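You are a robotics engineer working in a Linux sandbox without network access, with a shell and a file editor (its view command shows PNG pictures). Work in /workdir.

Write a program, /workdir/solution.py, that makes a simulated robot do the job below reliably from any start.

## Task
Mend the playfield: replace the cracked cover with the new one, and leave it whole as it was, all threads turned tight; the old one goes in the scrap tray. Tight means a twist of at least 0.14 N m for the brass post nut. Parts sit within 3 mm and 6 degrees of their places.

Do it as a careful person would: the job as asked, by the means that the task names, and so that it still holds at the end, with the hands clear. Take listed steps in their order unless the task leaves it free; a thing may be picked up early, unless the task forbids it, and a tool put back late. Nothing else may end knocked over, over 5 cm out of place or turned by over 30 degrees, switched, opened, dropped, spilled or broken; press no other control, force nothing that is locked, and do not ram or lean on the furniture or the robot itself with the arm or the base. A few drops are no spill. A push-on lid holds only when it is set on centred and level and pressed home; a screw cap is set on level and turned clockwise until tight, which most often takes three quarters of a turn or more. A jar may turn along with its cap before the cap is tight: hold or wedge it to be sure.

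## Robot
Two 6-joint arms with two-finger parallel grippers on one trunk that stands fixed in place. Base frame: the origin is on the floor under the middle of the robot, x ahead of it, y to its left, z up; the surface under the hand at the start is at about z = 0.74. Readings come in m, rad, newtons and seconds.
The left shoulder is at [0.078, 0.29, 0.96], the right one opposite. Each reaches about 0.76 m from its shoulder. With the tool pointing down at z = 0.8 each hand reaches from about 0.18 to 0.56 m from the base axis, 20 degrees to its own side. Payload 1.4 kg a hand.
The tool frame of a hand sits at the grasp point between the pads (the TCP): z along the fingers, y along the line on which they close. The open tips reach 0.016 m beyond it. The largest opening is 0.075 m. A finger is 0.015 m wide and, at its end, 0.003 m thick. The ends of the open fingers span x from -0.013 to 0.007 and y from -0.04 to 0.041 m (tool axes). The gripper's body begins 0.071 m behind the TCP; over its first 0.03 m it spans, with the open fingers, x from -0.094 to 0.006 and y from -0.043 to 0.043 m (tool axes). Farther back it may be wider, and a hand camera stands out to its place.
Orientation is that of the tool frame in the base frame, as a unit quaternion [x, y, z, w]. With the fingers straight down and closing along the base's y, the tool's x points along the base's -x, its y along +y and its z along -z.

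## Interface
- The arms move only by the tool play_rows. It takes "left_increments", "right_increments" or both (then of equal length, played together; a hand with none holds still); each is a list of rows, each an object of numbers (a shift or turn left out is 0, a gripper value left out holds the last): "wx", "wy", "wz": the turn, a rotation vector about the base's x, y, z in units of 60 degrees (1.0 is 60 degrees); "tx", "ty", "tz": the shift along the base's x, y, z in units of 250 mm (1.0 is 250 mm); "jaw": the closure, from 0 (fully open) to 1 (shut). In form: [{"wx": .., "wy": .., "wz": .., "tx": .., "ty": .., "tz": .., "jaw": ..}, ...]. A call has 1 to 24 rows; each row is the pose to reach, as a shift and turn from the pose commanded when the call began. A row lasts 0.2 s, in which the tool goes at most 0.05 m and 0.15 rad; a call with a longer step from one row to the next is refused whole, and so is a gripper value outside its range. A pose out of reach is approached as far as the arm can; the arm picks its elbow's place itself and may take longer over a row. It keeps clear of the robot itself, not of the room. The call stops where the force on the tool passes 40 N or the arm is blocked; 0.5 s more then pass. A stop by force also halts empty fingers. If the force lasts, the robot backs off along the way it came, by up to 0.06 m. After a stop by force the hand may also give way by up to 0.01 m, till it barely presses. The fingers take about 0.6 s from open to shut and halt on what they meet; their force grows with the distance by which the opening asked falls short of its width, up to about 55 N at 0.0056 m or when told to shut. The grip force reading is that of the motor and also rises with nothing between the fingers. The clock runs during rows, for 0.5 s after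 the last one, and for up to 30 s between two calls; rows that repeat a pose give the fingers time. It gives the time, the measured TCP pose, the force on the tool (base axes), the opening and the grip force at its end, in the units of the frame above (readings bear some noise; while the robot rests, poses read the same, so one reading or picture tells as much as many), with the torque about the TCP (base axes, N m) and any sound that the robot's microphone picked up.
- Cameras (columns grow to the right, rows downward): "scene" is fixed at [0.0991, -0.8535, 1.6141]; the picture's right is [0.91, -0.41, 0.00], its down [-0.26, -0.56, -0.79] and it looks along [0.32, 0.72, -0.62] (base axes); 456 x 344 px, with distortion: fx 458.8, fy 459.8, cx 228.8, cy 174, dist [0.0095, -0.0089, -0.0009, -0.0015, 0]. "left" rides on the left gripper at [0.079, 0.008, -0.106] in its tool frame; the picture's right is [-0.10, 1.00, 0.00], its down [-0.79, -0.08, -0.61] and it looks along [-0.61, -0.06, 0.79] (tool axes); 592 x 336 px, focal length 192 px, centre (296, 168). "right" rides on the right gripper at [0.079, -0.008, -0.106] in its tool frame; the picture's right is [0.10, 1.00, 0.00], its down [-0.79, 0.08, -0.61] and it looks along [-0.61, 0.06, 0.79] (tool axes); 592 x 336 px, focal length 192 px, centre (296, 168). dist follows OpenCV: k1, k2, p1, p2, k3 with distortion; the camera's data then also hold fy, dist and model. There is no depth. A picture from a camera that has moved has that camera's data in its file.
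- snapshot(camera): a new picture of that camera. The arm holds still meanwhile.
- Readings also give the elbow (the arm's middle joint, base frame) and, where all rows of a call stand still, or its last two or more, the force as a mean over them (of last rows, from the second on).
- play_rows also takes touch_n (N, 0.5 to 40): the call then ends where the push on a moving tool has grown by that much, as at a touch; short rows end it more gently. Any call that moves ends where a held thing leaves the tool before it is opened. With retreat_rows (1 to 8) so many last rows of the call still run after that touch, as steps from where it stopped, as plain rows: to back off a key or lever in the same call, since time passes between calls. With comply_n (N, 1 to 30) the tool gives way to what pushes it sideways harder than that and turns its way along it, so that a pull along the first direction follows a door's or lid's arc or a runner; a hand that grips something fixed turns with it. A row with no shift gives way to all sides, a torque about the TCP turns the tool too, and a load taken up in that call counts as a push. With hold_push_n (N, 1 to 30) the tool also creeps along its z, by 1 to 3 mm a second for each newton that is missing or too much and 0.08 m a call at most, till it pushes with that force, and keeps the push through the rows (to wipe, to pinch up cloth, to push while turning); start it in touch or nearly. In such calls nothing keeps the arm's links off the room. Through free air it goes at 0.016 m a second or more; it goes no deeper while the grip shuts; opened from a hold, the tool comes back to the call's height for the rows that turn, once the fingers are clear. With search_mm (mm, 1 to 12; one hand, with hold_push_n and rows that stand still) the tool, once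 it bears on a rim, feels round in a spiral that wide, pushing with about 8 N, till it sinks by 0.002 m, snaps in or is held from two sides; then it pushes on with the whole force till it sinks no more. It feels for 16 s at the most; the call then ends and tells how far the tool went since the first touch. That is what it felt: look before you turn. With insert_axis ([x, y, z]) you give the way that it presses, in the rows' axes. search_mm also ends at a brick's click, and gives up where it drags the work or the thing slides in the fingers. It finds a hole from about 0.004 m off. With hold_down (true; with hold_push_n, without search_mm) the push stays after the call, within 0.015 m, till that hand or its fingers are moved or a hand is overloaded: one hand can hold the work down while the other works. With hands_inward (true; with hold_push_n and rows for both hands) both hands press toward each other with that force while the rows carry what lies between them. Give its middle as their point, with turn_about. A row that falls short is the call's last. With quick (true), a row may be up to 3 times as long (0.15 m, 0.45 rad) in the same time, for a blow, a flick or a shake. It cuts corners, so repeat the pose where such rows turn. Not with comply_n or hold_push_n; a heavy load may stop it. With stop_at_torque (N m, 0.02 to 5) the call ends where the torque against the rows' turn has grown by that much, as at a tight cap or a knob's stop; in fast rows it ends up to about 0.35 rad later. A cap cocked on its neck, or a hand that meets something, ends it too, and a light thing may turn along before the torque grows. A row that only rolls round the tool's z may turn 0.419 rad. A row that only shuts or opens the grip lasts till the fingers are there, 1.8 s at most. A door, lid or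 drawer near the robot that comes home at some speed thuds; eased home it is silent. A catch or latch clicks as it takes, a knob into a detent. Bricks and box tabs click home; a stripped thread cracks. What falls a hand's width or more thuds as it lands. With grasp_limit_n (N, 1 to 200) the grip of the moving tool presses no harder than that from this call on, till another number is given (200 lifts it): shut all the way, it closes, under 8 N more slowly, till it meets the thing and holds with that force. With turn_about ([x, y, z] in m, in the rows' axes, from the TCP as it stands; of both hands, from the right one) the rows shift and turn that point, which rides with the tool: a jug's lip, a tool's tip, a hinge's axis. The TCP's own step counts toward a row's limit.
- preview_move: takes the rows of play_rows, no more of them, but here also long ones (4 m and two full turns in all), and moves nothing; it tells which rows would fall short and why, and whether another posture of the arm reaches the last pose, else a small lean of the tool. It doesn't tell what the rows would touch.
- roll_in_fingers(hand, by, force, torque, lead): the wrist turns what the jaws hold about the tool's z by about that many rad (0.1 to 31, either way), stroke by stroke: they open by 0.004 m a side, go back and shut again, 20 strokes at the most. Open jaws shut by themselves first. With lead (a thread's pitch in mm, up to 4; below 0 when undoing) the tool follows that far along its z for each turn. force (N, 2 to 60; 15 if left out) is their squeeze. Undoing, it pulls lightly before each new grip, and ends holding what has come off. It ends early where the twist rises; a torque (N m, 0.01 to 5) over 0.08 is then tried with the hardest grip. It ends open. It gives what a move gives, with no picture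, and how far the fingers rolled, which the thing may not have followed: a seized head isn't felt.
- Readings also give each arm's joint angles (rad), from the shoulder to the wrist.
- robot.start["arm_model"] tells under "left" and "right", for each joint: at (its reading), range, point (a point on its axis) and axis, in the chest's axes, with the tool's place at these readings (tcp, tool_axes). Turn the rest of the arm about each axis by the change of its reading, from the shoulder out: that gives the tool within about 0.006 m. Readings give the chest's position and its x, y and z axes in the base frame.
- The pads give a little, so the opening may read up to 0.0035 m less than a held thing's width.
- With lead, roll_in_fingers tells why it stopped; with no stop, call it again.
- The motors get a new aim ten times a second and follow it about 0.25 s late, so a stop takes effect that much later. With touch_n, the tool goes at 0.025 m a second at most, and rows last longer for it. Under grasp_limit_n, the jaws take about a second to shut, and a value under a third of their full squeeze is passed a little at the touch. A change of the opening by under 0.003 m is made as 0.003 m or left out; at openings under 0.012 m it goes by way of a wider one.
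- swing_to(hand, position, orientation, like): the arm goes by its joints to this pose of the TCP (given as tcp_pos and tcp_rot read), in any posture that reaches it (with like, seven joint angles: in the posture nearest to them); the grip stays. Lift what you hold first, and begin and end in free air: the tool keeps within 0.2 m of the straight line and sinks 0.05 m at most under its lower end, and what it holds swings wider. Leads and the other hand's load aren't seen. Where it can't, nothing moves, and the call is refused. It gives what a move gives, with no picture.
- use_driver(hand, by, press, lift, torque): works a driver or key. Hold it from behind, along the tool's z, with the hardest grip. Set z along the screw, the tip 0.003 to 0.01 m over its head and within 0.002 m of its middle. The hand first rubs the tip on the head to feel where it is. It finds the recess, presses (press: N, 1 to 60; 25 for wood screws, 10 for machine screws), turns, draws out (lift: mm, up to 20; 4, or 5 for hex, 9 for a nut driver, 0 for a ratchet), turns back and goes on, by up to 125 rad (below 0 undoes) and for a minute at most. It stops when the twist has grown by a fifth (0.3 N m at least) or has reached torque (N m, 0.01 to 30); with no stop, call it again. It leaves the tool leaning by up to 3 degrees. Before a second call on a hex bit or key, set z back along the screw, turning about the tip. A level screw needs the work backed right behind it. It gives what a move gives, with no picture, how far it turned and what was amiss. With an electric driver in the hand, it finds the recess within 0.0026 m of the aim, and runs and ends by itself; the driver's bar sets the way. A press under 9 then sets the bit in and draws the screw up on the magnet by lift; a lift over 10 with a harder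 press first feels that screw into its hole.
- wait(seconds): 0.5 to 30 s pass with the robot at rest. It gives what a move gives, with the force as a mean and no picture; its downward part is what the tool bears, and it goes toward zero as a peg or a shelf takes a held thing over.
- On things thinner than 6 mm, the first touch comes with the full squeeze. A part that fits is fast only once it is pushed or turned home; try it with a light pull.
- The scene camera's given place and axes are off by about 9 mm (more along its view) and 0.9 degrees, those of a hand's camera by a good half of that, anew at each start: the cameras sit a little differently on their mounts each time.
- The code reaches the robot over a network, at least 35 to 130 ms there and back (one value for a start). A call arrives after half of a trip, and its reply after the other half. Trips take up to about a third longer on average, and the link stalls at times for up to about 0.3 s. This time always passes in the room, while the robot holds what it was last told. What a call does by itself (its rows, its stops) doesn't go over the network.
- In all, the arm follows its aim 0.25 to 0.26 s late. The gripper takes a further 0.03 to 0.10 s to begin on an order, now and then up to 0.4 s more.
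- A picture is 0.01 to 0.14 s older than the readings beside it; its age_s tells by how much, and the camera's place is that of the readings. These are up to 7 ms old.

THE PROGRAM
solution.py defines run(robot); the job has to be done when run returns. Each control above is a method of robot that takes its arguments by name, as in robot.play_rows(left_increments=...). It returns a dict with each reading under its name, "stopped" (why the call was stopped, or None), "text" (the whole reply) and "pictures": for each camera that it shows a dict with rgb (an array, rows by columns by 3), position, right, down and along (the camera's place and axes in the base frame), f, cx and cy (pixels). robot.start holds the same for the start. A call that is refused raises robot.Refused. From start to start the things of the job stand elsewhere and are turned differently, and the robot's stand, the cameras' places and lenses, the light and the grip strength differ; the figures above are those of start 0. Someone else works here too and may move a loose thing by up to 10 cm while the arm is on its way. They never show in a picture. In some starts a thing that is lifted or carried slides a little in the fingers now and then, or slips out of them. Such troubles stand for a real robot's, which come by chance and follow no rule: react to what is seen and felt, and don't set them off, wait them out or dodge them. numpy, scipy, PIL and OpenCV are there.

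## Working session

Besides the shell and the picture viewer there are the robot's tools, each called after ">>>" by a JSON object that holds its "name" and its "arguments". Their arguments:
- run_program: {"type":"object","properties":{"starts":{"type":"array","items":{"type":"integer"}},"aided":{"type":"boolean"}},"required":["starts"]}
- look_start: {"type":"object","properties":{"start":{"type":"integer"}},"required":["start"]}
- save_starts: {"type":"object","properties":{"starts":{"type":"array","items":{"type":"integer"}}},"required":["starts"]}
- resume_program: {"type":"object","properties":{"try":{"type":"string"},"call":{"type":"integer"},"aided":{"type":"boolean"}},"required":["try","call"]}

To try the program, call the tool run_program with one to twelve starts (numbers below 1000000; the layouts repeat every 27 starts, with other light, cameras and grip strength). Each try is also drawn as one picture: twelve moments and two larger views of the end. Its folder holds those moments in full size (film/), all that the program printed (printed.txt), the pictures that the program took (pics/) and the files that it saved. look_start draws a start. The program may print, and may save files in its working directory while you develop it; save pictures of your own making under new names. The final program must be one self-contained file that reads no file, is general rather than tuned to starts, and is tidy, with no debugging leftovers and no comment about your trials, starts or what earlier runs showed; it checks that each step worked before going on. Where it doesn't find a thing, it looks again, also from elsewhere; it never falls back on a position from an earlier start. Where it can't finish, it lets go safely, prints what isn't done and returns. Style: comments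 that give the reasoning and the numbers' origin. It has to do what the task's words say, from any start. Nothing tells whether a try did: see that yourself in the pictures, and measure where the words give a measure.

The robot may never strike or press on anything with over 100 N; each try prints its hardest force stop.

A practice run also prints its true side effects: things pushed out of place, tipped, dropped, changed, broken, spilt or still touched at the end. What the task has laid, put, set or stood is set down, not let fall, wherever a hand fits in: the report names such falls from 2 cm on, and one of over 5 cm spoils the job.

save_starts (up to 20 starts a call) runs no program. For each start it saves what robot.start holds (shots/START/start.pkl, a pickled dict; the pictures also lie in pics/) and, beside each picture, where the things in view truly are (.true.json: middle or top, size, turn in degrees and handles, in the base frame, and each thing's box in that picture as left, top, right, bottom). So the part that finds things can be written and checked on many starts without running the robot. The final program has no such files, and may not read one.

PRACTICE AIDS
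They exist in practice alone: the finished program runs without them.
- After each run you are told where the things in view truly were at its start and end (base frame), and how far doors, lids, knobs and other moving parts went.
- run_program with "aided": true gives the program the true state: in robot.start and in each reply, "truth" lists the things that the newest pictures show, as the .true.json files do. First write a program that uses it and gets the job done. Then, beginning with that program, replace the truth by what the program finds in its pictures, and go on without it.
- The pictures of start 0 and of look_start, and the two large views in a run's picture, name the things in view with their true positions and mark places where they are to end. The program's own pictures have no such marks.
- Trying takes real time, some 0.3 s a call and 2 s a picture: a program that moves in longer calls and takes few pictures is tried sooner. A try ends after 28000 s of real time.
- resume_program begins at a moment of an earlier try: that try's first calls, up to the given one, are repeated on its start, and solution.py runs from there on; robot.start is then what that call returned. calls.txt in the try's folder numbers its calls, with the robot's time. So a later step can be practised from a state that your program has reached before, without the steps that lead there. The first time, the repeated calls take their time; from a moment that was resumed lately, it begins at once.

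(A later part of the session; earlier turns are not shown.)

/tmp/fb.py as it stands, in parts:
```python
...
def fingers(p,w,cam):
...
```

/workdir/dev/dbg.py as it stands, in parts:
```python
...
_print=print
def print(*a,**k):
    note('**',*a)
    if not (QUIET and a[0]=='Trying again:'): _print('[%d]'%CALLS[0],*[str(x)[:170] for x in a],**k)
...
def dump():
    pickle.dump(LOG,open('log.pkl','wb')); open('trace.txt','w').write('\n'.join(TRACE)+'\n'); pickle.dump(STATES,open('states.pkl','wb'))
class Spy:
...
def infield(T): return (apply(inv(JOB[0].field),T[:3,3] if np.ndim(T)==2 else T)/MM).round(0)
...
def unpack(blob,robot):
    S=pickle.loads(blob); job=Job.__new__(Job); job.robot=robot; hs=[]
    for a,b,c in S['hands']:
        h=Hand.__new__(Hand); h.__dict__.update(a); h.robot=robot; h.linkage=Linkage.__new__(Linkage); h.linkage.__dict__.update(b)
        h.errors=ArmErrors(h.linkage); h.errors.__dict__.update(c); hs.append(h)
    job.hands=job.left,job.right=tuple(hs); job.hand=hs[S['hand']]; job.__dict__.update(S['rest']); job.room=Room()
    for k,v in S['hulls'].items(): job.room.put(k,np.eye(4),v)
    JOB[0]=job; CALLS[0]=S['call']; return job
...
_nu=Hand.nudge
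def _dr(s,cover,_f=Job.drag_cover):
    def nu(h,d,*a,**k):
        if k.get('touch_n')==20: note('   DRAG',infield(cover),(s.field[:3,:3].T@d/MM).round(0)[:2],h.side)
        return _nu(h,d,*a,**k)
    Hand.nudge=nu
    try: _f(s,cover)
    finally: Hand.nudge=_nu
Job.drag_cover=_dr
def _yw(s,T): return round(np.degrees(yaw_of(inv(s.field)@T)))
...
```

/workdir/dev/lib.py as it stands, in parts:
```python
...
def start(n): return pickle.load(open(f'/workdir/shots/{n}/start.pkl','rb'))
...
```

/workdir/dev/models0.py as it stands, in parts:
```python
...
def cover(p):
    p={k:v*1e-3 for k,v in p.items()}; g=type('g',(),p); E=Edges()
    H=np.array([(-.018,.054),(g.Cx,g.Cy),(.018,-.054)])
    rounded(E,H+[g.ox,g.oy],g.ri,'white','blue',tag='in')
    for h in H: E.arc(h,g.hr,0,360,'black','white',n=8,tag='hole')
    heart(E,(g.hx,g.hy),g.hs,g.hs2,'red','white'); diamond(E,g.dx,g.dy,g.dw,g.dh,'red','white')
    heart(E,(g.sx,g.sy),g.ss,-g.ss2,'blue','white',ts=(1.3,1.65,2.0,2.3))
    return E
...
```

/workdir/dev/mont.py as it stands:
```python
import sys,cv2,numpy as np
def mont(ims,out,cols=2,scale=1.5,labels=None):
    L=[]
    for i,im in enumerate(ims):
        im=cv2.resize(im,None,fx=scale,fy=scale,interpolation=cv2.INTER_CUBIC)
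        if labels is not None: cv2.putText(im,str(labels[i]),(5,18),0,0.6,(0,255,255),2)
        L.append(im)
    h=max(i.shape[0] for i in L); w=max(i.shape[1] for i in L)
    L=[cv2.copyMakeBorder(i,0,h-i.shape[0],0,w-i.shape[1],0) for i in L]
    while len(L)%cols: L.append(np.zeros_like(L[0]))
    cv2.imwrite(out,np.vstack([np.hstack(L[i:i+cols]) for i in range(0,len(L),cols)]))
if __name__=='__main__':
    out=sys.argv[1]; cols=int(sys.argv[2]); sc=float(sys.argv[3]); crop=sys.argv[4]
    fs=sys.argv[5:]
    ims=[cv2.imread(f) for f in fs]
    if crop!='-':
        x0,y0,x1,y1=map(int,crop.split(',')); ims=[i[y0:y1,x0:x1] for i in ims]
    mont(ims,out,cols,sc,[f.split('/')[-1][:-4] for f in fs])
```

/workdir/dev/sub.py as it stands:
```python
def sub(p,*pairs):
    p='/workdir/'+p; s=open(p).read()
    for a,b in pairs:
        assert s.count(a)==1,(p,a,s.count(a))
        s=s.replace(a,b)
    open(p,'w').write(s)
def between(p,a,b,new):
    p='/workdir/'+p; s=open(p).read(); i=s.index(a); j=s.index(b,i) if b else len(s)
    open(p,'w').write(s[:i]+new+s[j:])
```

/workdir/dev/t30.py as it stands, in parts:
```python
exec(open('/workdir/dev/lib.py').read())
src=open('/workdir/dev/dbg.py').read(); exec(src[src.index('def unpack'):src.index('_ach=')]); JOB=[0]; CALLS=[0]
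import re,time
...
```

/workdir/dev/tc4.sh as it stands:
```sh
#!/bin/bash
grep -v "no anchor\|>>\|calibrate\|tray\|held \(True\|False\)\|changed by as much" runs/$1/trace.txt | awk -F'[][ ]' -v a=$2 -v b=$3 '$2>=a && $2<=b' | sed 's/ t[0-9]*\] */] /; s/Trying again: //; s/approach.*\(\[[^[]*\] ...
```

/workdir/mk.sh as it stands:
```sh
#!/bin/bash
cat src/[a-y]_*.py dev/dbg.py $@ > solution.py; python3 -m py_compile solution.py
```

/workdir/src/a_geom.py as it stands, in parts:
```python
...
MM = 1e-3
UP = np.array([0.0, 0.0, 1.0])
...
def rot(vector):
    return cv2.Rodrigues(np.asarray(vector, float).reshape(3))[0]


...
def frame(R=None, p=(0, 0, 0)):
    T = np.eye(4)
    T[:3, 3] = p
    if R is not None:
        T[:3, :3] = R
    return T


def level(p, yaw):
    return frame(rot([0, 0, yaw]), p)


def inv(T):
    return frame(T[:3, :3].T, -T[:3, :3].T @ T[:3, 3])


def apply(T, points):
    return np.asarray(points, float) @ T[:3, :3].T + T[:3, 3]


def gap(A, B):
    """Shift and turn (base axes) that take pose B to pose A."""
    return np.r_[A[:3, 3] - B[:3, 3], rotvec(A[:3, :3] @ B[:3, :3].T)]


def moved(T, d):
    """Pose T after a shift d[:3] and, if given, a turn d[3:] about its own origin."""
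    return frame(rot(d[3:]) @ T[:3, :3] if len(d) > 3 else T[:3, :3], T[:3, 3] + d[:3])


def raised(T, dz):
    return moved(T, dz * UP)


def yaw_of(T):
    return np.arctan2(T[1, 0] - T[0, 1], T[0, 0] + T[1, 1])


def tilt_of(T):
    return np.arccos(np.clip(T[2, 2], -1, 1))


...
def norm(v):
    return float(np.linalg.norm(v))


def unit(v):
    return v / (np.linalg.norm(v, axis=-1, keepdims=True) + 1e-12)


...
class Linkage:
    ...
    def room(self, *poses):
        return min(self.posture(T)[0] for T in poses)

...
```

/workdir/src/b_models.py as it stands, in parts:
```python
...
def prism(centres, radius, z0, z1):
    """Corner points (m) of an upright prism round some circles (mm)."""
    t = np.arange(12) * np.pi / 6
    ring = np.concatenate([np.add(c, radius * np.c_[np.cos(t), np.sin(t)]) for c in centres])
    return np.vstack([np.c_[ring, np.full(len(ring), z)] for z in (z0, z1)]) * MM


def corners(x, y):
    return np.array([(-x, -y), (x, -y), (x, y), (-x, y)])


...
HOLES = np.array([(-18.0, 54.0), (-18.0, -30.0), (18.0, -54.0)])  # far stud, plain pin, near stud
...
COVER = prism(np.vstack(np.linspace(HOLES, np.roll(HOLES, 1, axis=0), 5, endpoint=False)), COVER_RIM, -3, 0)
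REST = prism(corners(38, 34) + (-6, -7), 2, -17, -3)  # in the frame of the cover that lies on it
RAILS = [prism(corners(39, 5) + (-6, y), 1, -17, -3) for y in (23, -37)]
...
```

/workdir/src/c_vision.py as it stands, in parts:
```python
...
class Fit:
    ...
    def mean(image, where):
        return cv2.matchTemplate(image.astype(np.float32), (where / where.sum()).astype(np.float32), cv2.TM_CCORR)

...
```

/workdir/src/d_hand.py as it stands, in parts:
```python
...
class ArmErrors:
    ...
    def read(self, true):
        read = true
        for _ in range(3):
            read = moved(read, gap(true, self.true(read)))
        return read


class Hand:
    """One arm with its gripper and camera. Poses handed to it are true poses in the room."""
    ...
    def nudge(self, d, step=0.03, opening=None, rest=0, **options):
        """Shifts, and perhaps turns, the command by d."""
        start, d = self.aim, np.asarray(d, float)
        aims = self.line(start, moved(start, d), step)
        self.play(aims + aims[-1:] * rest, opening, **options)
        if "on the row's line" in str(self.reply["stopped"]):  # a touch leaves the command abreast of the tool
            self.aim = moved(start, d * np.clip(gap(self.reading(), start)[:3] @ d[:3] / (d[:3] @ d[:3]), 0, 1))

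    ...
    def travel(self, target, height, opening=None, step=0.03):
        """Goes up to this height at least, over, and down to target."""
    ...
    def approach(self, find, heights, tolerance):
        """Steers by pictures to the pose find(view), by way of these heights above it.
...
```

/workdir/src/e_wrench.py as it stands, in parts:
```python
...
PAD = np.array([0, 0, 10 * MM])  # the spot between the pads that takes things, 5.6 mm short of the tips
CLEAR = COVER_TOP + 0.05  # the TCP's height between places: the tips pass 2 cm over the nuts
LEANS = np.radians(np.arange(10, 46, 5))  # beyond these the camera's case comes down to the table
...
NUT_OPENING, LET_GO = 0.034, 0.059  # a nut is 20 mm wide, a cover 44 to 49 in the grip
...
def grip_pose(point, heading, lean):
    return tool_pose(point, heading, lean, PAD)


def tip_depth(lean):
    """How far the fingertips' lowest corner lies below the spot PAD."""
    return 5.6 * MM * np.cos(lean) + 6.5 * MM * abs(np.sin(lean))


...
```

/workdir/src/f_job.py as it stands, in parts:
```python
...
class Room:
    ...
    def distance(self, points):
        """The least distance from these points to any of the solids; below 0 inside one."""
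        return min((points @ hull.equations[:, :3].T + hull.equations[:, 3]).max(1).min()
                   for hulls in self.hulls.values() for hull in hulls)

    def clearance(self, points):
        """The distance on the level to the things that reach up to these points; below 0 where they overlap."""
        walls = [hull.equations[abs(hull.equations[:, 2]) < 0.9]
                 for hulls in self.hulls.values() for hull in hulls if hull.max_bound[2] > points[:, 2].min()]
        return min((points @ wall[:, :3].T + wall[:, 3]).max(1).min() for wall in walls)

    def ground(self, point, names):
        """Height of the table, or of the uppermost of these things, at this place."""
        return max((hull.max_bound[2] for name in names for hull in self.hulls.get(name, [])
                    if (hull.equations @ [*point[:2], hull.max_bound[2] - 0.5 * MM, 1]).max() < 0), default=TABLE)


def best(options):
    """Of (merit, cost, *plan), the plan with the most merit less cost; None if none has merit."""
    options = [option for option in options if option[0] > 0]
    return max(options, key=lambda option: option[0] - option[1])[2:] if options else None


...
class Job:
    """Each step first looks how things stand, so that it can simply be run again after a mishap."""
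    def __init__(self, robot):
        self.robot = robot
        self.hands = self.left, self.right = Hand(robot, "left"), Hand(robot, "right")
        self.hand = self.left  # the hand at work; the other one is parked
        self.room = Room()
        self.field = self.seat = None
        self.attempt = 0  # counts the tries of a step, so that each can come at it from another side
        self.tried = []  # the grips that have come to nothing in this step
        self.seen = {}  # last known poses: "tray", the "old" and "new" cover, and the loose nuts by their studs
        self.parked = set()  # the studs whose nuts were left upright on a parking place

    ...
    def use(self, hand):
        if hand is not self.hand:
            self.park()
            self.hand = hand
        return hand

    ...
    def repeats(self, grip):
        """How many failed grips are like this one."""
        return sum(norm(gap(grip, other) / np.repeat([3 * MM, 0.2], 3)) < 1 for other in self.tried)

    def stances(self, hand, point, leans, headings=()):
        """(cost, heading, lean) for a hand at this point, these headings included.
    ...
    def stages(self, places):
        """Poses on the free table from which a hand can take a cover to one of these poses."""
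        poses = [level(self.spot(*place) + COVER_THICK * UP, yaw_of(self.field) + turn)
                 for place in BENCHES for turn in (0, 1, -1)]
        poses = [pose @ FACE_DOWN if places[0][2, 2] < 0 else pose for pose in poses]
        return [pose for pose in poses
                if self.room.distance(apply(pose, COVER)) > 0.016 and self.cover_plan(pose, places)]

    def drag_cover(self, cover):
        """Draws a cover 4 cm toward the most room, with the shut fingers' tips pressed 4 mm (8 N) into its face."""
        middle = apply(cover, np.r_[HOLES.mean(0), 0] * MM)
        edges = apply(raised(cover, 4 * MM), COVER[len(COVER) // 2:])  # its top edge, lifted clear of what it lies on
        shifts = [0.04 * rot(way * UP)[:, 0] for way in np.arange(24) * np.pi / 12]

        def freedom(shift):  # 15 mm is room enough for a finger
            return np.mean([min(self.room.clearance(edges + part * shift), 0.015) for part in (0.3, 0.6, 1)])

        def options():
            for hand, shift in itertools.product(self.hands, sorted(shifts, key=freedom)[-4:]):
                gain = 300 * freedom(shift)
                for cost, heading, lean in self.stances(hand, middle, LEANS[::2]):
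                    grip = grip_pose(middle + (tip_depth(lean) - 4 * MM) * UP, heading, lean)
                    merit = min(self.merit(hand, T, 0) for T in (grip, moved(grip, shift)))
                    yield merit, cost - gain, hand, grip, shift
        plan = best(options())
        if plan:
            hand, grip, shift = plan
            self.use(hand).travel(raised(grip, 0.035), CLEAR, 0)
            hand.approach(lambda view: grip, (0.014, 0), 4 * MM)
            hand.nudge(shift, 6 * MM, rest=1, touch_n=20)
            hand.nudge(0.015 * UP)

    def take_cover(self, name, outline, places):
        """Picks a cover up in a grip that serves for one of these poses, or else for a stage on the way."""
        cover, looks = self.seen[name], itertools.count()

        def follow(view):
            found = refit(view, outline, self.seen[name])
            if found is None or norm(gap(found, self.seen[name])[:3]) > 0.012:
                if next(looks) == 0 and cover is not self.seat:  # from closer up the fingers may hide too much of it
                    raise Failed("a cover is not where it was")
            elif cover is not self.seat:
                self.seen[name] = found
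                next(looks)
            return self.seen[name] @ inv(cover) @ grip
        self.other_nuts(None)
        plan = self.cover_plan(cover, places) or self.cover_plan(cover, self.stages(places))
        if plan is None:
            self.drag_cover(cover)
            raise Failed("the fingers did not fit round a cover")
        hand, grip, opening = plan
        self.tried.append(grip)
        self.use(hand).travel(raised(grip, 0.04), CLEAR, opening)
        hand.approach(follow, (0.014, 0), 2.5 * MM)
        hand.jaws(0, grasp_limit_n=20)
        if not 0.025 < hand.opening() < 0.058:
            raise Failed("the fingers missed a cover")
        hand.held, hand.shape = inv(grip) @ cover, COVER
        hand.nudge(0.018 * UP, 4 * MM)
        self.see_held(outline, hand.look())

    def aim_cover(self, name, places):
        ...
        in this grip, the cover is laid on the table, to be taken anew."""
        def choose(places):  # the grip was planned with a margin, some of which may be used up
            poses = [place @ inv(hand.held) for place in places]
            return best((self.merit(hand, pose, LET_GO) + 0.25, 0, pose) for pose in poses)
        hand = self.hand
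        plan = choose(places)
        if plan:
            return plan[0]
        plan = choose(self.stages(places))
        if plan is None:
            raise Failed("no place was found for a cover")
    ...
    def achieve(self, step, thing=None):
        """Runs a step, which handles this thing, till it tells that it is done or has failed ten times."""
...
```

View /workdir/v/a.png

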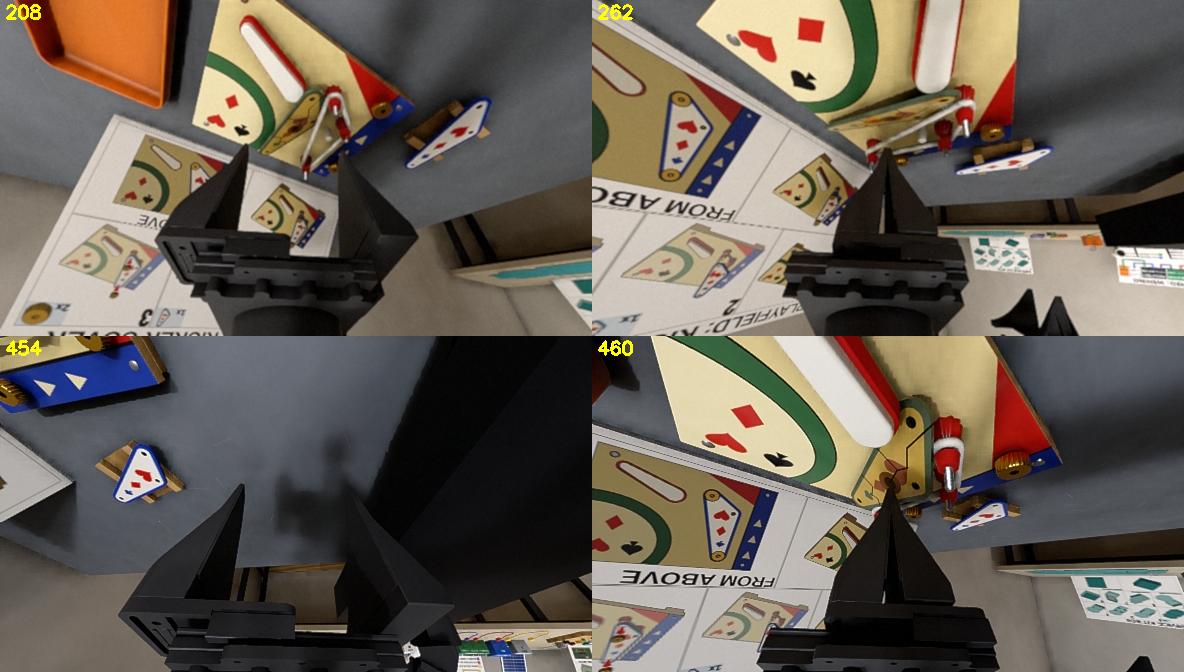

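```bash
cd /workdir; for r in runs/033_* runs/034_* runs/038_* runs/039_*; do echo -n "$r: "; grep -h "DRAG\|DROP\|take_cover\|\*\*" $r/trace.txt | sed 's/ t[0-9]*\] */] /; s/Trying again: //; s/  */ /g; s/the fingers did not fit round a cover/nofit/; s/the \(left\|right\) hand does not get to its place/noplace/; s/take_cover.*/OK/; s/DROP.*/|D/' | grep -v "nofit\|w[0-9][0-9]|" | cut -c1-50 | tr '\n' ' ' | sed 's/\[[0-9]*\] |D \[[0-9]*\] OK/./g' | cut -c1-900; echo; done; sed -n 1,162p src/a_geom.py | grep -n "def grip_pose" -A12; grep -n "def finger_points" -B3 -A12 src/*.py; grep -n "def tip_depth" -A5 src/*.py; grep -n "^LEANS\|^ALL_LEANS\|^LET_GO\|^PAD" src/*.py
```

```text
runs/033_start337: [17] OK . [53] OK . [89] OK . [125] OK . [161] OK . [188] ** [-221, 34, -7] [[-142,30,-19],20,0,w37,r2 

runs/034_start324: [17] OK [18] |D [34] DRAG [-126. -47. -21.] [ 3. -40.] left [49] DRAG [-123. -60. -20.] [ 3. -40.] left [64] DRAG [-120. -70. -20.] [ -8. -39.] left [79] DRAG [-119. -83. -22.] [ 3. -40.] left [95] ** the fingers missed a cover [108] DRAG [-113. -104. -22.] [ 3. -40.] left [126] ** the left arm stopped: stopped in row 1 (l [144] OK [161] OK . [195] OK [196] |D [213] ** the fingers missed a cover [229] OK [245] OK [246] |D [264] ** the left hand lost what it held [277] DRAG [-175. -61. -21.] [ 36. -18.] left [295] OK [311] OK [312] |D [327] ** the fingers missed a cover [343] OK [348] ** [-250, -95, -7] [[-126,-47,-22],5,7,w49,r 

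runs/034_start325: [17] OK . [53] OK . [86] OK . [119] OK . [153] OK . [176] ** [-221, 71, -7] [[-140,53,-19],19,0,w38,r3 

runs/034_start327: [17] OK . [53] OK . [86] ** the left hand lost what it held [99] OK [114] OK [130] OK . [166] OK . [191] ** [-217, 40, -7] [[-145,35,-19],19,0,w43,r2 

runs/034_start330: [17] OK . [53] OK . [87] OK . [123] OK . [157] OK . [179] ** [-232, -30, -7] [[-145,-15,-19],20,0,w31, 

runs/034_start331: [17] OK [18] |D [34] ** noplace [50] OK [66] OK [67] |D [83] DRAG [-155. -69. -19.] [ 36. -18.] left [103] OK [117] OK . [151] OK . [185] OK . [208] ** [-215, -106, -7] [[-127,-59,-18],22,1,w37 

runs/034_start334: [17] OK . [53] OK . [89] OK . [125] OK [126] |D [143] ** the fingers missed a cover [157] ** the fingers missed a cover [170] ** noplace [188] OK [204] OK . [229] ** [-233, 34, -7] [[-158,36,-18],22,0,w43,r2 

runs/034_start336: [17] OK . [57] OK . [95] OK [96] |D [112] DRAG [-144. 5. -21.] [-2. 40.] left [128] ** the fingers missed a cover [142] OK [159] OK . [197] OK [198] |D [215] ** the fingers missed a cover [231] OK [236] ** [-230, -21, -7] [[-136,-4,-23],0,0,w38,r1 

runs/038_start429: [114] OK . [146] OK . [166] |D [180] DRAG [ 5. 5. 17.] [ 7. 39.] left [197] OK [211] OK [225] OK [227] |D [243] ** the left hand lost what it held [255] ** noplace [270] OK 

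runs/039_start403: [111] OK . [144] OK . [164] |D [178] DRAG [10. 0. 18.] [-2. 40.] left [190] DRAG [12. 6. 16.] [-2. 40.] left [207] OK [209] |D [229] DRAG [ 0. 8. 24.] [18. 36.] left [246] OK . [286] OK 

runs/039_start404: [115] OK [116] |D [132] DRAG [ 4. 4. 18.] [-2. 40.] right [148] DRAG [ 4. 5. 17.] [ 8. 39.] right [160] ** noplace [170] ** noplace [187] ** the left hand lost what it held [199] DRAG [ 4. 15. 16.] [ 8. 39.] left [215] ** the left hand lost what it held [227] DRAG [-1. 23. 3.] [18. 36.] left [244] OK [265] OK [276] ** noplace [290] ** noplace [302] DRAG [-121. -76. -22.] [ 2. -40.] left [319] OK [333] OK [349] OK [365] OK [381] OK [397] OK [413] OK [429] OK 

runs/039_start405: [134] OK . [152] |D [166] DRAG [18. -7. 21.] [18. 36.] right [183] OK . [202] |D [214] ** noplace [231] ** the left hand lost what it held [244] ** noplace [254] ** noplace [266] DRAG [ 2. 19. 14.] [18. 36.] right [278] DRAG [ 2. 18. 15.] [18. 36.] right [290] ** noplace [304] DRAG [ 3. 18. 16.] [18. 36.] right [318] ** noplace [328] ** noplace 

runs/039_start408: [115] OK . . [166] ** noplace [177] ** the left arm stopped: stopped in row 2 (l [184] ** a place is out of the left arm's reach [196] ** noplace [207] ** the left arm stopped: stopped in row 2 (l [221] ** the left hand lost what it held [233] ** noplace [245] ** noplace [263] ** noplace [272] ** a place is out of the left arm's reach 

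runs/039_start411: [117] OK [118] |D [132] DRAG [16. 2. 20.] [19. 35.] right [147] OK [149] |D [163] DRAG [14. -1. 19.] [19. 35.] right [178] OK . [199] |D [213] DRAG [12. 8. 18.] [ 9. 39.] right [230] OK [232] |D [246] DRAG [16. -3. 19.] [19. 35.] right [261] OK 

runs/039_start415: [130] OK [131] |D [147] DRAG [16. -2. 21.] [18. 35.] left [161] ** noplace [176] OK [199] OK [201] |D [219] DRAG [ 9. 7. 24.] [18. 35.] left [272] ** a cover is not where it was [324] DRAG [13. 10. 22.] [18. 35.] left [347] OK [366] OK [368] |D [381] ** the fingers missed a cover 

runs/039_start418: [148] OK [149] |D [163] DRAG [17. -5. 20.] [18. 36.] right [178] OK . [219] OK [222] |D [236] DRAG [13. 5. 18.] [-2. 40.] right [251] OK . [270] |D [286] ** noplace [337] ** the fingers missed a cover [351] ** noplace [362] ** noplace [376] DRAG [-10. 9. 9.] [ 8. 39.] right [410] DRAG [-10. 10. 10.] [18. 36.] right [464] DRAG [-10. 10. 10.] [18. 36.] right [478] DRAG [-10. 10. 10.] [18. 36.] right [512] DRAG [-10. 11. 10.] [18. 36.] right [568] DRAG [-10. 11. 10.] [18. 36.] right 

src/b_models.py-190-    return solids + [np.array([(x, y, z) for x in (-90, 6) for y in (-62, 62) for z in (-66, -125)]) * MM]
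src/b_models.py-191-
src/b_models.py-192-
src/b_models.py:193:def finger_points(opening):
src/b_models.py-194-    """Points (tool frame, m) on the fingers' edges."""
src/b_models.py-195-    return np.vstack([(FINGER + [0, opening / 2, 0]) * [1, sign, 1] for sign in (-1, 1)])
src/b_models.py-196-
src/b_models.py-197-
src/b_models.py-198-# Points on the front of the gripper's body and on the camera's case.
src/b_models.py-199-BODY = np.hstack([np.mgrid[-94:7:20, -60:61:20, -71:-70].reshape(3, -1),
src/b_models.py-200-                  np.mgrid[65:94:14, -22:23:22, -120:-91:14].reshape(3, -1)]).T * MM
src/b_models.py-201-PLAYFIELD = playfield_outline()
src/b_models.py-202-NEW_COVER = cover_outline("white", "blue", "red")
src/b_models.py-203-OLD_COVER, SCRAPPED_COVER = (cover_outline("yellowed", "moss", "rust", ground) for ground in (None, "orange"))
src/b_models.py-204-
src/b_models.py-205-
src/e_wrench.py:15:def tip_depth(lean):
src/e_wrench.py-16-    """How far the fingertips' lowest corner lies below the spot PAD."""
src/e_wrench.py-17-    return 5.6 * MM * np.cos(lean) + 6.5 * MM * abs(np.sin(lean))
src/e_wrench.py-18-
src/e_wrench.py-19-
src/e_wrench.py-20-def nut_grip(foot, heading, lean):
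src/b_models.py:165:PAD_EDGE = np.array([(6.5, 0.3, 15.4), (-4.5, 0.3, 15.75), (-14.7, 0.3, 5), (-24.9, 0.3, -10), (-40.6, 0.3, -35)])
src/e_wrench.py:3:PAD = np.array([0, 0, 10 * MM])  # the spot between the pads that takes things, 5.6 mm short of the tips
src/e_wrench.py:5:LEANS = np.radians(np.arange(10, 46, 5))  # beyond these the camera's case comes down to the table
src/e_wrench.py:6:ALL_LEANS = np.radians([-30, -15, 0, 15, 30, 38, 45])  # leaning back, the gripper's body does so
```

```bash
cd /workdir; cp -r src old/src_039; cat > /tmp/ed.py <<'EOF'
exec(open('/workdir/dev/sub.py').read())
between('src/f_job.py','    def drag_cover(self, cover):','    def take_cover(self','''    def touches(self, cover, shift):
        """(cost, place) for the fingertips that are to move a cover by this shift.

        Best they push its edge, from 9 mm behind it and in line with its middle. Pressed
        4 mm (8 N) into its face, they slide and draw it along by only a part of their way.
        """
        middle, *holes = apply(cover, np.c_[np.vstack([HOLES.mean(0), HOLES]), np.zeros(4)] * MM)
        edges = apply(cover, COVER_EDGE)
        sides = ConvexHull(edges[:, :2]).equations
        yield 1, middle - 4 * MM * UP
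        for tip in [middle, *((middle + hole) / 2 for hole in holes)]:
            lever = abs(np.cross(tip - middle, unit(shift))[2])
            while (sides @ [*tip[:2], 1]).max() < 9 * MM:
                tip = tip - shift / 20
            top = edges[norm((edges - tip)[:, :2], axis=1).argmin(), 2]
            floor = max(self.room.ground(tip + part * shift, ["slab", "rest"]) for part in (0, 0.5, 1)) - 2 * MM
            if top > floor:
                yield 20 * lever, np.r_[tip[:2], max(top - 8 * MM, floor)]

    def shift_cover(self, cover):
        """Moves a cover toward the most room, by a stroke of 4 cm with the shut fingers."""
        edges = apply(raised(cover, 4 * MM), COVER_EDGE)  # lifted clear of what it lies on
        shifts = [0.04 * rot(way * UP)[:, 0] for way in np.arange(24) * np.pi / 12]

        def freedom(shift):  # 15 mm is room enough for a finger
            return np.mean([min(self.room.clearance(edges + part * shift), 0.015) for part in (0.3, 0.6, 1)])

        def options():
            for hand, shift in itertools.product(self.hands, sorted(shifts, key=freedom)[-4:]):
                for penalty, tip in self.touches(cover, shift):
                    stroke = level(tip, np.arctan2(shift[1], shift[0]))
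                    penalty += 2 * self.repeats(stroke) - 300 * freedom(shift)
                    for cost, heading, lean in self.stances(hand, tip, LEANS[::3]):
                        grip = grip_pose(tip + tip_depth(lean) * UP, heading, lean)
                        merit = min(self.merit(hand, moved(grip, part * shift), 0) for part in (0, 0.5, 1))
                        yield merit, cost + penalty, hand, grip, shift, stroke
        plan = best(options())
        if plan:
            hand, grip, shift, stroke = plan
            self.tried.append(stroke)
            self.use(hand).travel(raised(grip, 0.035), CLEAR, 0)
            hand.approach(lambda view: grip, (0.014, 0), 4 * MM)
            hand.nudge(shift, 6 * MM, rest=1, touch_n=20)
            hand.nudge(0.015 * UP - shift / 8)

''')
sub('src/f_job.py',('self.drag_cover(cover)','self.shift_cover(cover)'),
('''        self.tried = []  # the grips that have come to nothing in this step''','''        self.tried = []  # the grips and strokes that have come to nothing in this step'''),
('''        def choose(places):  # the grip was planned with a margin, some of which may be used up
            poses = [place @ inv(hand.held) for place in places]
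            return best((self.merit(hand, pose, LET_GO) + 0.25, 0, pose) for pose in poses)
        hand = self.hand
        plan = choose(places)
        if plan:
            return plan[0]
        plan = choose(self.stages(places))
''','''        def choose(places, weight):  # the grip was planned with a margin, some of which may be used up
            poses = [place @ inv(hand.held) for place in places]
            return best((self.merit(hand, pose, LET_GO) + 0.25, weight * norm(gap(pose, self.field)[:2]), pose)
                        for pose in poses)
        hand = self.hand
        plan = choose(places, 0)
        if plan:
            return plan[0]
        plan = choose(self.stages(places), 5)  # near the playfield, by which the hands' cameras find their place
'''))
sub('src/b_models.py',('REST = prism(corners(38, 34)','COVER_EDGE = COVER[len(COVER) // 2:]  # the points on its top\nREST = prism(corners(38, 34)'))
sub('dev/dbg.py',('_f=Job.drag_cover','_f=Job.shift_cover'),('Job.drag_cover=_dr','Job.shift_cover=_dr'),
("[:2],h.side)","[:2],h.side,'tip',infield(apply(h.pose(),PAD)),'t%.0f'%np.degrees(tilt_of(cover)))"))
EOF
python3 /tmp/ed.py; cat dev/lib.py | head -30; ls dev; cat dev/e19.py 2>/dev/null | head -30
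```

```text
import glob,pickle,json,sys
import numpy as np
exec(''.join(open(f).read() for f in sorted(glob.glob('/workdir/src/[a-y]_*.py'))))
np.set_printoptions(precision=1, suppress=True, linewidth=170)
sys.path.insert(0,'/workdir/dev')
from mont import mont
def start(n): return pickle.load(open(f'/workdir/shots/{n}/start.pkl','rb'))
def truth(n):
    out={}
    for c in ('scene','left','right'):
        for t in json.load(open(f'/workdir/shots/{n}/pics/000_{c}.true.json'))['things']:
            if 'centre' in t: out.setdefault(t['name'],t)
    return out
def tpose(t,z): return level([*t['centre'][:2],z],np.radians(t['yaw']))
def tfield(n): return tpose(truth(n)['cracked cover'],.796)@frame(None,-SEAT*MM)
def loadlog(run):
    L=pickle.load(open(f'/workdir/runs/{run}/log.pkl','rb')); n=int(run.split('start')[1].split('_')[0])
    F=tfield(n%27)
    if F is None:
        t=[t for t in L[0]['truth'] if t['name']=='cracked cover'][0]; F=tpose(t,.796)@frame(None,-SEAT*MM)
    for l in L:
        if l['rgb'].ndim<3: l['rgb']=cv2.imdecode(l['rgb'],1)
        v=View.__new__(View); v.rgb=l['rgb'].astype(np.float32); v.pose=l['pose']; v.tool=l['tool']; v.read=l['read']
        pic=l.get('cam') or start(n)['pictures'][l['side']]
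        v.focal=np.array([pic['f'],pic.get('fy',pic['f'])]); v.centre=np.array([pic['cx'],pic['cy']])-.5
        v.hidden=np.zeros(v.rgb.shape[:2],np.uint8); l['view']=v.without(v.tool,gripper_solids(l['w']))
        l['W']=W=l['field']@inv(F)
        l['nuts']=[(apply(W,t['centre']),t['tilt'],t['yaw']) for t in l['truth'] or [] if t['name']=='brass post nut']
    return L
TC.pkl
base.py
dbg.py
e1.py
e10.py
e11.py
e12.py
e13.py
e14.py
e15.py
e16.py
e17.py
e18.py
e19.py
e2.py
e20.py
e3.py
e4.py
e5.py
e6.py
e7.py
e8.py
e9.py
fake.py
lib.py
lookR.pkl
lookovers.pkl
main.py
mkinsp.py
models0.py
mont.py
moves.py
nutm.py
nutpics.py
pics.py
r1.py
r2.py
s1.py
show.py
sub.py
t1.py
t10.py
t11.py
t12.py
t13.py
t13s.sh
t14.py
t15.py
t16.py
t17.py
t18.py
t2.py
t20.py
t21.py
t22.py
t23.py
t24.py
t25.py
t26.py
t27.py
t28.py
t29.py
t3.py
t30.py
t31.py
t4.py
t5.py
t6.py
t7.py
t8.py
t9.py
tc.sh
tc2.py
tc3.sh
tc4.sh
tr.sh
track.py
unused.py
vis0.py
# the job up to the fitted new cover
def exp(robot):
    job=Job(robot)
    for st in [(job.survey,),(job.find_parts,),(lambda: job.take_nut_off(NEAR), NEAR),(lambda: job.take_nut_off(FAR), FAR),(job.scrap_old_cover,"old"),(job.fit_new_cover,"new")]:
        if not job.achieve(*st): print('FAIL'); break
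def run(robot):
    try: exp(Spy(robot))
    except Exception: _print(traceback.format_exc()[-350:])
    dump()
```

```bash
cd /workdir; grep -l unpack dev/*.py; cat dev/r2.py | cut -c1-250 | head -20; python3 - <<'EOF'
import pickle
for s in (405,418,408,415):
    S=pickle.load(open(f'runs/039_start{s}/states.pkl','rb')); print(s,list(S)[-14:])
EOF
head -5 runs/039_start405/calls.txt
```

```text
dev/dbg.py
dev/e14.py
dev/e16.py
dev/t28.py
dev/t29.py
dev/t30.py
exec(open('/workdir/dev/lib.py').read())
G=(0,0,.010); r=np.radians
for n in (0,1,3,6,7,10,13,24):
    s=start(n); t=truth(n); LK={k:Linkage(s,k) for k in ('left','right')}
    old=tpose(t['cracked cover'],.796); tray=tpose(t['scrap tray'],.751)
    line='%2d'%n
    for name,pt,hd in (('bis',[-.0075,-.003,0],99.2),('bis-15',[-.0055,-.015,0],99.2),('pin',[-.0054,-.0258,0],108.4)):
      grip=lambda C,lean,dz=0: raised(C@tool_pose(pt,r(hd),r(lean),G),dz)
      for side in ('left','right'):
        res=None
        for l in range(0,55,5):
            if LK[side].room(grip(old,l),grip(old,l,dz=.03))<.05: continue
            best=None
            for d in range(-50,30,10):
              for x in range(-30,31,10):
                for y in range(-40,41,10):
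                    C=level([x*MM,y*MM,0],r(d)); h=apply(C,np.c_[HOLES,[0,0,0]]*MM)/MM
                    if (np.abs(h[:,0]).max()+11.5>52-8) or (np.abs(h[:,1]).max()+11.5>82-8): continue
                    rm=LK[side].room(grip(tray@C,l),grip(tray@C,l,dz=.05))
                    if rm>.05 and (best is None or rm>best[0]): best=(round(rm,2),d,x,y)
405 [139, 156, 170, 189, 206, 216, 233, 246, 256, 270, 282, 292, 308, 320]
418 [206, 226, 240, 257, 274, 288, 339, 353, 364, 380, 414, 468, 482, 516]
408 [55, 104, 120, 139, 156, 168, 179, 186, 198, 209, 223, 235, 247, 265]
415 [6, 53, 117, 135, 151, 163, 182, 205, 223, 274, 328, 353, 372, 383]
1 6.0 s play_rows
2 9.0 s play_rows
3 9.0 s snapshot
4 13.2 s play_rows
5 16.5 s play_rows
```

```bash
cd /workdir; cat dev/e16.py | cut -c1-200; cat dev/t30.py | cut -c1-200 | head -20
```

```text
def probe(job):
    for post in (FAR,NEAR):
        w=job.wrench(post); job.use(job.left); w.look_over(w.right,w.left); w.straddle(w.left,0); idle,hd=w.drag(); out=[]
        def yaw():
            job.left.look(learn=False)
            return [round(t['yaw']) for t in job.robot.truth or [] if t['name']=='brass post nut' and norm(t['centre'][:2]-w.foot[:2])<.03]
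        out.append(yaw())
        for sq in (10,14,18,24,30,38,46,200):
            w.reset(hd,w.left,0); job.left.jaws(0,grasp_limit_n=sq); tw,hd=w.drag(); out.append((sq,round(float(tw-idle),2),*yaw()))
        job.left.release(NUT_OPENING); print(post,'idle %.2f'%idle,out[:5]); print(out[5:])
def exp(robot):
    if robot.start['time']>1:
        S=pickle.load(open('/workdir/runs/028_start298/states.pkl','rb')); job=unpack(S[max(S)],robot)
        for h in job.hands: h.reply=robot.start
    else: job=Job(robot); job.survey(); job.find_parts()
    probe(job)
def run(robot):
    try: exp(Spy(robot))
    except Exception: _print(traceback.format_exc()[-350:])
    dump()
exec(open('/workdir/dev/lib.py').read())
src=open('/workdir/dev/dbg.py').read(); exec(src[src.index('def unpack'):src.index('_ach=')]); JOB=[0]; CALLS=[0]
import re,time
for s in (324,325,327,330,331,334,336,337):
    run=f'032_start{s}'; L=loadlog(run); S=pickle.load(open(f'runs/{run}/states.pkl','rb')); out=[]
    for c in map(int,re.findall(r'\[(\d+) t\d+\] DROP',open(f'runs/{run}/trace.txt').read())):
        ls=[l for l in L if l['call']>c+5 and l['held'] is None]
        if len(ls)<2: continue
        job=unpack(S[min(k for k in S if k>c)],None); l=ls[0]; cover=ls[1]['seen']['new']
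        r=find_rest(l['view'].without(job.field,[SLAB]).without(cover,[COVER]),job.seen['rest'])
        job.room.put('rest',job.seen['rest'] if r is None else r,[*RAILS,PLATE]); job.room.put('cover',cover,[]); job.tried=[]
        p=job.cover_plan(cover,[job.seat])
        if p:
            g=inv(cover)@p[1]; tips=[apply(inv(cover),f)[:,2].min()/MM for f in np.split(apply(p[1],finger_points(p[2]-.012)),2)]
        out.append('t%.0f%s '%(np.degrees(tilt_of(cover)),'' if r is not None else '?')+(('o%.0f r%.0f m%.1f tips%.0f,%.0f'%(p[2]/MM,np.degrees(np.arcsin(p[1][2,1])),job.merit(p[0],p[1],p[2]),*tips)) 
    print(s,' | '.join(out))
```

```bash
cd /workdir; cat > dev/e21.py <<'EOF'
# resume from a logged state and scrap the old cover
import glob
def exp(robot):
    best_=None
    for p in glob.glob('/workdir/runs/0[34]*/states.pkl'):
        try: T={int(l.split()[0]):float(l.split()[1]) for l in open(p.replace('states.pkl','calls.txt')) if l[0].isdigit()}
        except Exception: continue
        if not any(abs(t-robot.start['time'])<1.5 for t in T.values()): continue
        for c,b in pickle.load(open(p,'rb')).items():
            if abs(T.get(c,-9)-robot.start['time'])<1.5:
                S=pickle.loads(b); h=S['hands'][S['hand']][0]; d=norm(np.subtract(h['reply'][h['side']+'_tcp_pos'],robot.start[h['side']+'_tcp_pos']))
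                if best_ is None or d<best_[0]: best_=d,p,c,b
    job=unpack(best_[3],robot); job.attempt=0
    for h in job.hands: h.reply=robot.start
    ok=job.achieve(job.scrap_old_cover,'old'); print(best_[1][14:27],best_[2],'%.4f'%best_[0],'OK' if ok else 'FAIL',job.attempt)
def run(robot):
    try: exp(Spy(robot))
    except Exception: _print(traceback.format_exc()[-350:])
    dump()
QUIET=True
EOF
./mk.sh dev/e21.py; cat > dev/t32.py <<'EOF'
exec(open('/workdir/dev/lib.py').read())
src=open('/workdir/dev/dbg.py').read(); exec(src[src.index('def unpack'):src.index('_ach=')]); JOB=[0]; CALLS=[0]
import time
class Stop(Exception): pass
def tr(h,T,*a,**k):
    j=JOB[0]; print(h.side,'tip',apply(inv(j.field),j.tried[-1][:3,3])/MM,'dir',np.degrees(yaw_of(inv(j.field)@j.tried[-1])).round(),'lean',np.degrees(np.arccos(-T[2,2])).round(),'head',np.degrees(h.linkage.heading(T)).round()); raise Stop
Hand.travel=tr; Job.park=lambda s:None
for s,c in ((405,270),(418,414)):
    job=unpack(pickle.load(open(f'runs/039_start{s}/states.pkl','rb'))[c],None); job.tried=[]; C=job.seen['old']
    print(s,apply(inv(job.field)@C,np.c_[HOLES,[0,0,0]]*MM).ravel()/MM)
    for k in range(3):
        t=time.time()
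        try: job.shift_cover(C)
        except Stop: pass
    print(time.time()-t)
EOF
python3 dev/t32.py
```

```text
405 [ -3.6  74.9   7.1 -20.4  -7.4   6.9   6.9 -37.5  21.8]Traceback (most recent call last):
  File "/workdir/dev/t32.py", line 13, in <module>
    try: job.shift_cover(C)
         ~~~~~~~~~~~~~~~^^^
  File "<string>", line 1813, in shift_cover
  File "<string>", line 1267, in best
  File "<string>", line 1806, in options
  File "<string>", line 1791, in touches
TypeError: norm() got an unexpected keyword argument 'axis'
```

```bash
cd /workdir; sed -i 's/top = edges\[norm((edges - tip)\[:, :2\], axis=1).argmin(), 2\]/top = min(edges, key=lambda edge: norm((edge - tip)[:2]))[2]/' src/f_job.py; python3 dev/t32.py; ./mk.sh dev/e21.py
```

```text
405 [ -3.6  74.9   7.1 -20.4  -7.4   6.9   6.9 -37.5  21.8]
right tip [-5.7 10.   8. ] dir 64.0 lean 25.0 head 38.0
right tip [-5.7 10.   8. ] dir 79.0 lean 40.0 head 53.0
right tip [-5.7 10.   8. ] dir 49.0 lean 25.0 head 38.0
8.27888536453247
418 [-28.   63.6   9.4 -23.3 -18.8  24.7   8.5 -44.2   9.9]
right tip [-14.3   0.2  10.7] dir 63.0 lean 25.0 head 46.0
right tip [-14.3   0.2  10.7] dir 78.0 lean 25.0 head 46.0
right tip [-14.3   0.2  10.7] dir 48.0 lean 25.0 head 46.0
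8.028063774108887
```

```bash
cd /workdir; cat > dev/t33.py <<'EOF'
exec(open('/workdir/dev/lib.py').read())
src=open('/workdir/dev/dbg.py').read(); exec(src[src.index('def unpack'):src.index('_ach=')]); JOB=[0]; CALLS=[0]
for s,c in ((405,270),(418,414)):
    job=unpack(pickle.load(open(f'runs/039_start{s}/states.pkl','rb'))[c],None); C=job.seen['old']; F=job.field
    edges=apply(raised(C,4*MM),COVER_EDGE); print(s)
    for way in range(0,180,15):
        shift=F[:3,:3]@rot(np.radians(way)*UP)[:,0]*.04
        fr=np.mean([min(job.room.clearance(edges+p*shift),.015) for p in (.3,.6,1)]); out=[]
        for pen,tip in job.touches(C,shift):
            m=[max(min(job.merit(h,moved(grip_pose(tip+tip_depth(l)*UP,hd,l),p*shift),0) for p in ps) for h in job.hands for _,hd,l in job.stances(h,tip,LEANS[::3])) for ps in ((0,.5,1),(0,.3,.6))]
            out.append('%s%.1f/%.1f'%((apply(inv(F),tip)/MM).round().astype(int).tolist(),*m))
        print(way,'%.0f'%(fr/MM),' '.join(out).replace(', ',','))
EOF
python3 dev/t33.py
```

```text
405
0 -12 [-6,10,8]1.0/1.0 [-38,10,-2]-1.0/-1.0 [-31,42,-2]-0.2/-0.2 [-39,1,-2]-1.0/-1.0 [-39,-14,-2]-1.0/-1.0
15 -12 [-6,10,8]1.0/1.0 [-39,1,-2]-1.0/-1.0 [-32,35,-2]-0.6/-0.6 [-40,-6,-2]-1.0/-1.0 [-34,-23,-2]-1.0/-1.0
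30 -9 [-6,10,8]1.0/1.0 [-40,-10,-2]-1.0/-1.0 [-34,25,-2]-1.0/-1.0 [-41,-15,-2]-1.0/-1.0 [-29,-31,0]-1.0/-1.0
45 -5 [-6,10,8]1.0/1.0 [-37,-21,-2]-1.0/-1.0 [-37,10,-2]-1.0/-1.0 [-36,-21,-2]-1.0/-1.0 [-22,-36,2]-1.0/-1.0
60 -0 [-6,10,8]1.0/1.0 [-29,-30,0]-1.0/-1.0 [-39,-16,-2]-1.0/-1.0 [-30,-28,0]-1.0/-1.0 [-16,-43,5]-1.0/-1.0
75 0 [-6,10,8]1.0/1.0 [-19,-40,5]-1.0/-1.0 [-25,-33,2]-1.0/-1.0 [-23,-35,2]-1.0/-1.0 [-9,-50,11]-0.7/-0.9
90 -6 [-6,10,8]1.0/1.0 [-6,-54,11]-0.5/-0.5 [-5,-56,11]-0.4/-0.4 [-13,-47,8]-1.0/-1.0 [1,-58,14]0.2/0.2
105 -12 [-6,10,8]1.0/1.0 [12,-58,16]0.5/0.5 [21,-52,18]0.0/0.0 [3,-59,14]0.1/0.1 [12,-58,16]0.6/0.5
120 -18 [-6,10,8]0.6/1.0 [25,-44,19]-0.0/-0.0 [23,-6,15]1.0/1.0 [19,-54,18]0.3/0.2 [23,-52,18]0.2/0.0
135 -21 [-6,10,8]-0.6/0.3 [25,-21,16]-0.0/-0.0 [22,16,12]1.0/1.0 [27,-38,19]-0.0/-0.0 [27,-41,19]-0.0/-0.0
150 -23 [-6,10,8]-1.0/-0.4 [24,-7,15]0.9/1.0 [21,27,10]1.0/1.0 [25,-21,16]-0.1/0.0 [27,-29,18]-0.1/-0.1
165 -24 [-6,10,8]-1.0/-0.9 [23,2,13]0.5/1.0 [20,36,9]1.0/1.0 [24,-9,15]0.2/1.0 [26,-20,16]-0.2/0.0
418
0 -12 [-14,0,11]0.2/0.2 [-44,0,20]-1.0/-1.0 [-45,32,14]-1.0/-1.0 [-43,-9,20]-1.0/-1.0 [-43,-22,23]-1.0/-1.0
15 -13 [-14,0,11]0.2/0.2 [-43,-8,20]-1.0/-1.0 [-46,25,14]-1.0/-1.0 [-44,-16,23]-1.0/-1.0 [-38,-31,23]-1.0/-1.0
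30 -10 [-14,0,11]0.2/0.2 [-44,-17,23]-1.0/-1.0 [-45,18,17]-1.0/-1.0 [-41,-22,23]-1.0/-1.0 [-31,-38,22]-1.0/-1.0
45 -9 [-14,0,11]0.2/0.2 [-41,-27,23]-1.0/-1.0 [-44,9,17]-1.0/-1.0 [-40,-31,23]-1.0/-1.0 [-24,-43,19]-1.0/-1.0
60 -6 [-14,0,11]0.2/0.2 [-34,-34,22]-1.0/-1.0 [-43,-6,20]-1.0/-1.0 [-34,-35,22]-1.0/-1.0 [-18,-48,16]-1.0/-1.0
75 -5 [-14,0,11]0.2/0.2 [-26,-42,19]-1.0/-1.0 [-38,-32,23]-1.0/-1.0 [-28,-42,19]-1.0/-1.0 [-12,-55,10]-0.9/-1.0
90 -11 [-14,0,11]0.2/0.2 [-14,-52,13]-1.0/-1.0 [-21,-46,16]-1.0/-1.0 [-19,-47,16]-1.0/-1.0 [-3,-60,7]-0.2/-0.2
105 -17 [-14,0,11]0.2/0.2 [3,-64,7]-0.2/-0.1 [5,-65,4]0.0/0.1 [-6,-58,10]-0.9/-1.0 [9,-66,4]0.3/0.6
120 -22 [-14,0,11]-0.8/-0.4 [21,-60,1]0.2/0.2 [27,-51,-2]-0.8/-1.0 [13,-65,4]-0.1/0.5 [20,-62,1]0.3/0.4
135 -24 [-14,0,11]-1.0/-1.0 [27,-41,-2]-1.0/-1.0 [14,-3,-2]0.6/1.0 [26,-55,-2]-0.3/-0.3 [27,-52,-2]-0.6/-0.6
150 -25 [-14,0,11]-1.0/-1.0 [20,-20,-2]-0.5/0.2 [8,15,-2]-0.1/1.0 [25,-34,-2]-1.0/-1.0 [27,-39,-2]-1.0/-1.0
165 -24 [-14,0,11]-1.0/-1.0 [17,-8,-2]-0.7/0.6 [6,25,-2]-0.7/0.7 [20,-20,-2]-0.8/0.0 [24,-29,-2]-1.0/-0.9
```

```bash
cd /workdir; cat > /tmp/ed.py <<'EOF'
exec(open('/workdir/dev/sub.py').read())
between('src/f_job.py','    def touches(self, cover, shift):','    def take_cover(self','''    def touches(self, cover, shift):
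        """(cost, place) for the fingertips that are to move a cover by this shift.

        Best they push its edge, from 9 mm behind it and in line with its middle. Pressed 4 mm (8 N)
        into its face, they draw it along by a part of their way, and the less the more it slopes.
        """
        middle, *holes = apply(cover, np.c_[np.vstack([HOLES.mean(0), HOLES]), np.zeros(4)] * MM)
        edges = apply(cover, COVER_EDGE)
        sides = ConvexHull(edges[:, :2]).equations
        yield 0.5 + 3 * np.hypot(*cover[:2, 2]), middle - 4 * MM * UP
        for tip in [middle, *((middle + hole) / 2 for hole in holes)]:
            lever = abs(np.cross(tip - middle, unit(shift))[2])
            while (sides @ [*tip[:2], 1]).max() < 9 * MM:
                tip = tip - shift / 20
            top = min(edges, key=lambda edge: norm((edge - tip)[:2]))[2]
            floor = max(self.room.ground(tip + part * shift, ["slab", "rest"]) for part in (0, 0.5, 1)) - 2 * MM
            if top > floor:
                yield 20 * lever, np.r_[tip[:2], max(top - 8 * MM, floor)]

    def shift_cover(self, cover):
        """Moves a cover toward the most room, by a stroke of 4 cm with the shut fingers."""
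        edges = apply(raised(cover, 4 * MM), COVER_EDGE)  # lifted clear of what it lies on

        def strokes():
            for shift in (0.04 * rot(way * UP)[:, 0] for way in np.arange(24) * np.pi / 12):
                # 15 mm is room enough for a finger
                freedom = np.mean([min(self.room.clearance(edges + part * shift), 0.015) for part in (0.3, 0.6, 1)])
                for cost, tip in self.touches(cover, shift):
                    yield cost + 2 * self.repeats(frame(None, tip)) - 200 * freedom, tip, shift

        def options(tip, shift):
            for hand in self.hands:
                for cost, heading, lean in self.stances(hand, tip, LEANS[::2]):
                    grip = grip_pose(tip + tip_depth(lean) * UP, heading, lean)
                    yield min(self.merit(hand, moved(grip, part * shift), 0) for part in (0, 0.5, 1)), cost, hand, grip
        for _, tip, shift in sorted(strokes(), key=lambda stroke: stroke[0])[:40]:
            plan = best(options(tip, shift))
            if plan:
                hand, grip = plan
                self.tried.append(frame(None, tip))
                self.use(hand).travel(raised(grip, 0.035), CLEAR, 0)
                hand.approach(lambda view: grip, (0.014, 0), 4 * MM)
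                hand.nudge(shift, 6 * MM, rest=1, touch_n=20)
                return hand.nudge(0.015 * UP - shift / 8)

''')
sub('dev/t32.py',("'dir',np.degrees(yaw_of(inv(j.field)@j.tried[-1])).round(),",""))
EOF
python3 /tmp/ed.py; python3 dev/t32.py; ./mk.sh dev/e21.py
```

```text
405 [ -3.6  74.9   7.1 -20.4  -7.4   6.9   6.9 -37.5  21.8]
right tip [  2.  -59.3  13.8] lean 20.0 head 26.0
right tip [-5.7 10.   8. ] lean 30.0 head 38.0
right tip [-30.1  46.6  -2. ] lean 40.0 head 53.0
12.636481523513794
418 [-28.   63.6   9.4 -23.3 -18.8  24.7   8.5 -44.2   9.9]
right tip [ -0.6 -61.9   6.8] lean 40.0 head 32.0
20.90653371810913
```

```bash
cd /workdir; cat > /tmp/ed.py <<'EOF'
exec(open('/workdir/dev/sub.py').read())
sub('src/f_job.py',('''                for cost, tip in self.touches(cover, shift):
                    yield cost + 2 * self.repeats(frame(None, tip)) - 200 * freedom, tip, shift
''','''                for cost, tip in self.touches(cover, shift):
                    if self.room.distance(np.linspace(tip, tip + shift, 3) + 0.012 * UP) > 3 * MM:
                        yield cost + 2 * self.repeats(frame(None, tip)) - 200 * freedom, tip, shift
'''),("key=lambda stroke: stroke[0])[:40]:","key=lambda stroke: stroke[0]):"))
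EOF
python3 /tmp/ed.py; python3 dev/t32.py; ./mk.sh dev/e21.py
```

```text
405 [ -3.6  74.9   7.1 -20.4  -7.4   6.9   6.9 -37.5  21.8]
right tip [  2.  -59.3  13.8] lean 20.0 head 26.0
right tip [-5.7 10.   8. ] lean 30.0 head 38.0
right tip [-30.1  46.6  -2. ] lean 40.0 head 53.0
1.2341296672821045
418 [-28.   63.6   9.4 -23.3 -18.8  24.7   8.5 -44.2   9.9]
right tip [ -0.6 -61.9   6.8] lean 40.0 head 32.0
right tip [-40.6  80.    2.7] lean 40.0 head 46.0
right tip [-14.3   0.2  10.7] lean 30.0 head 46.0
2.6942331790924072
```

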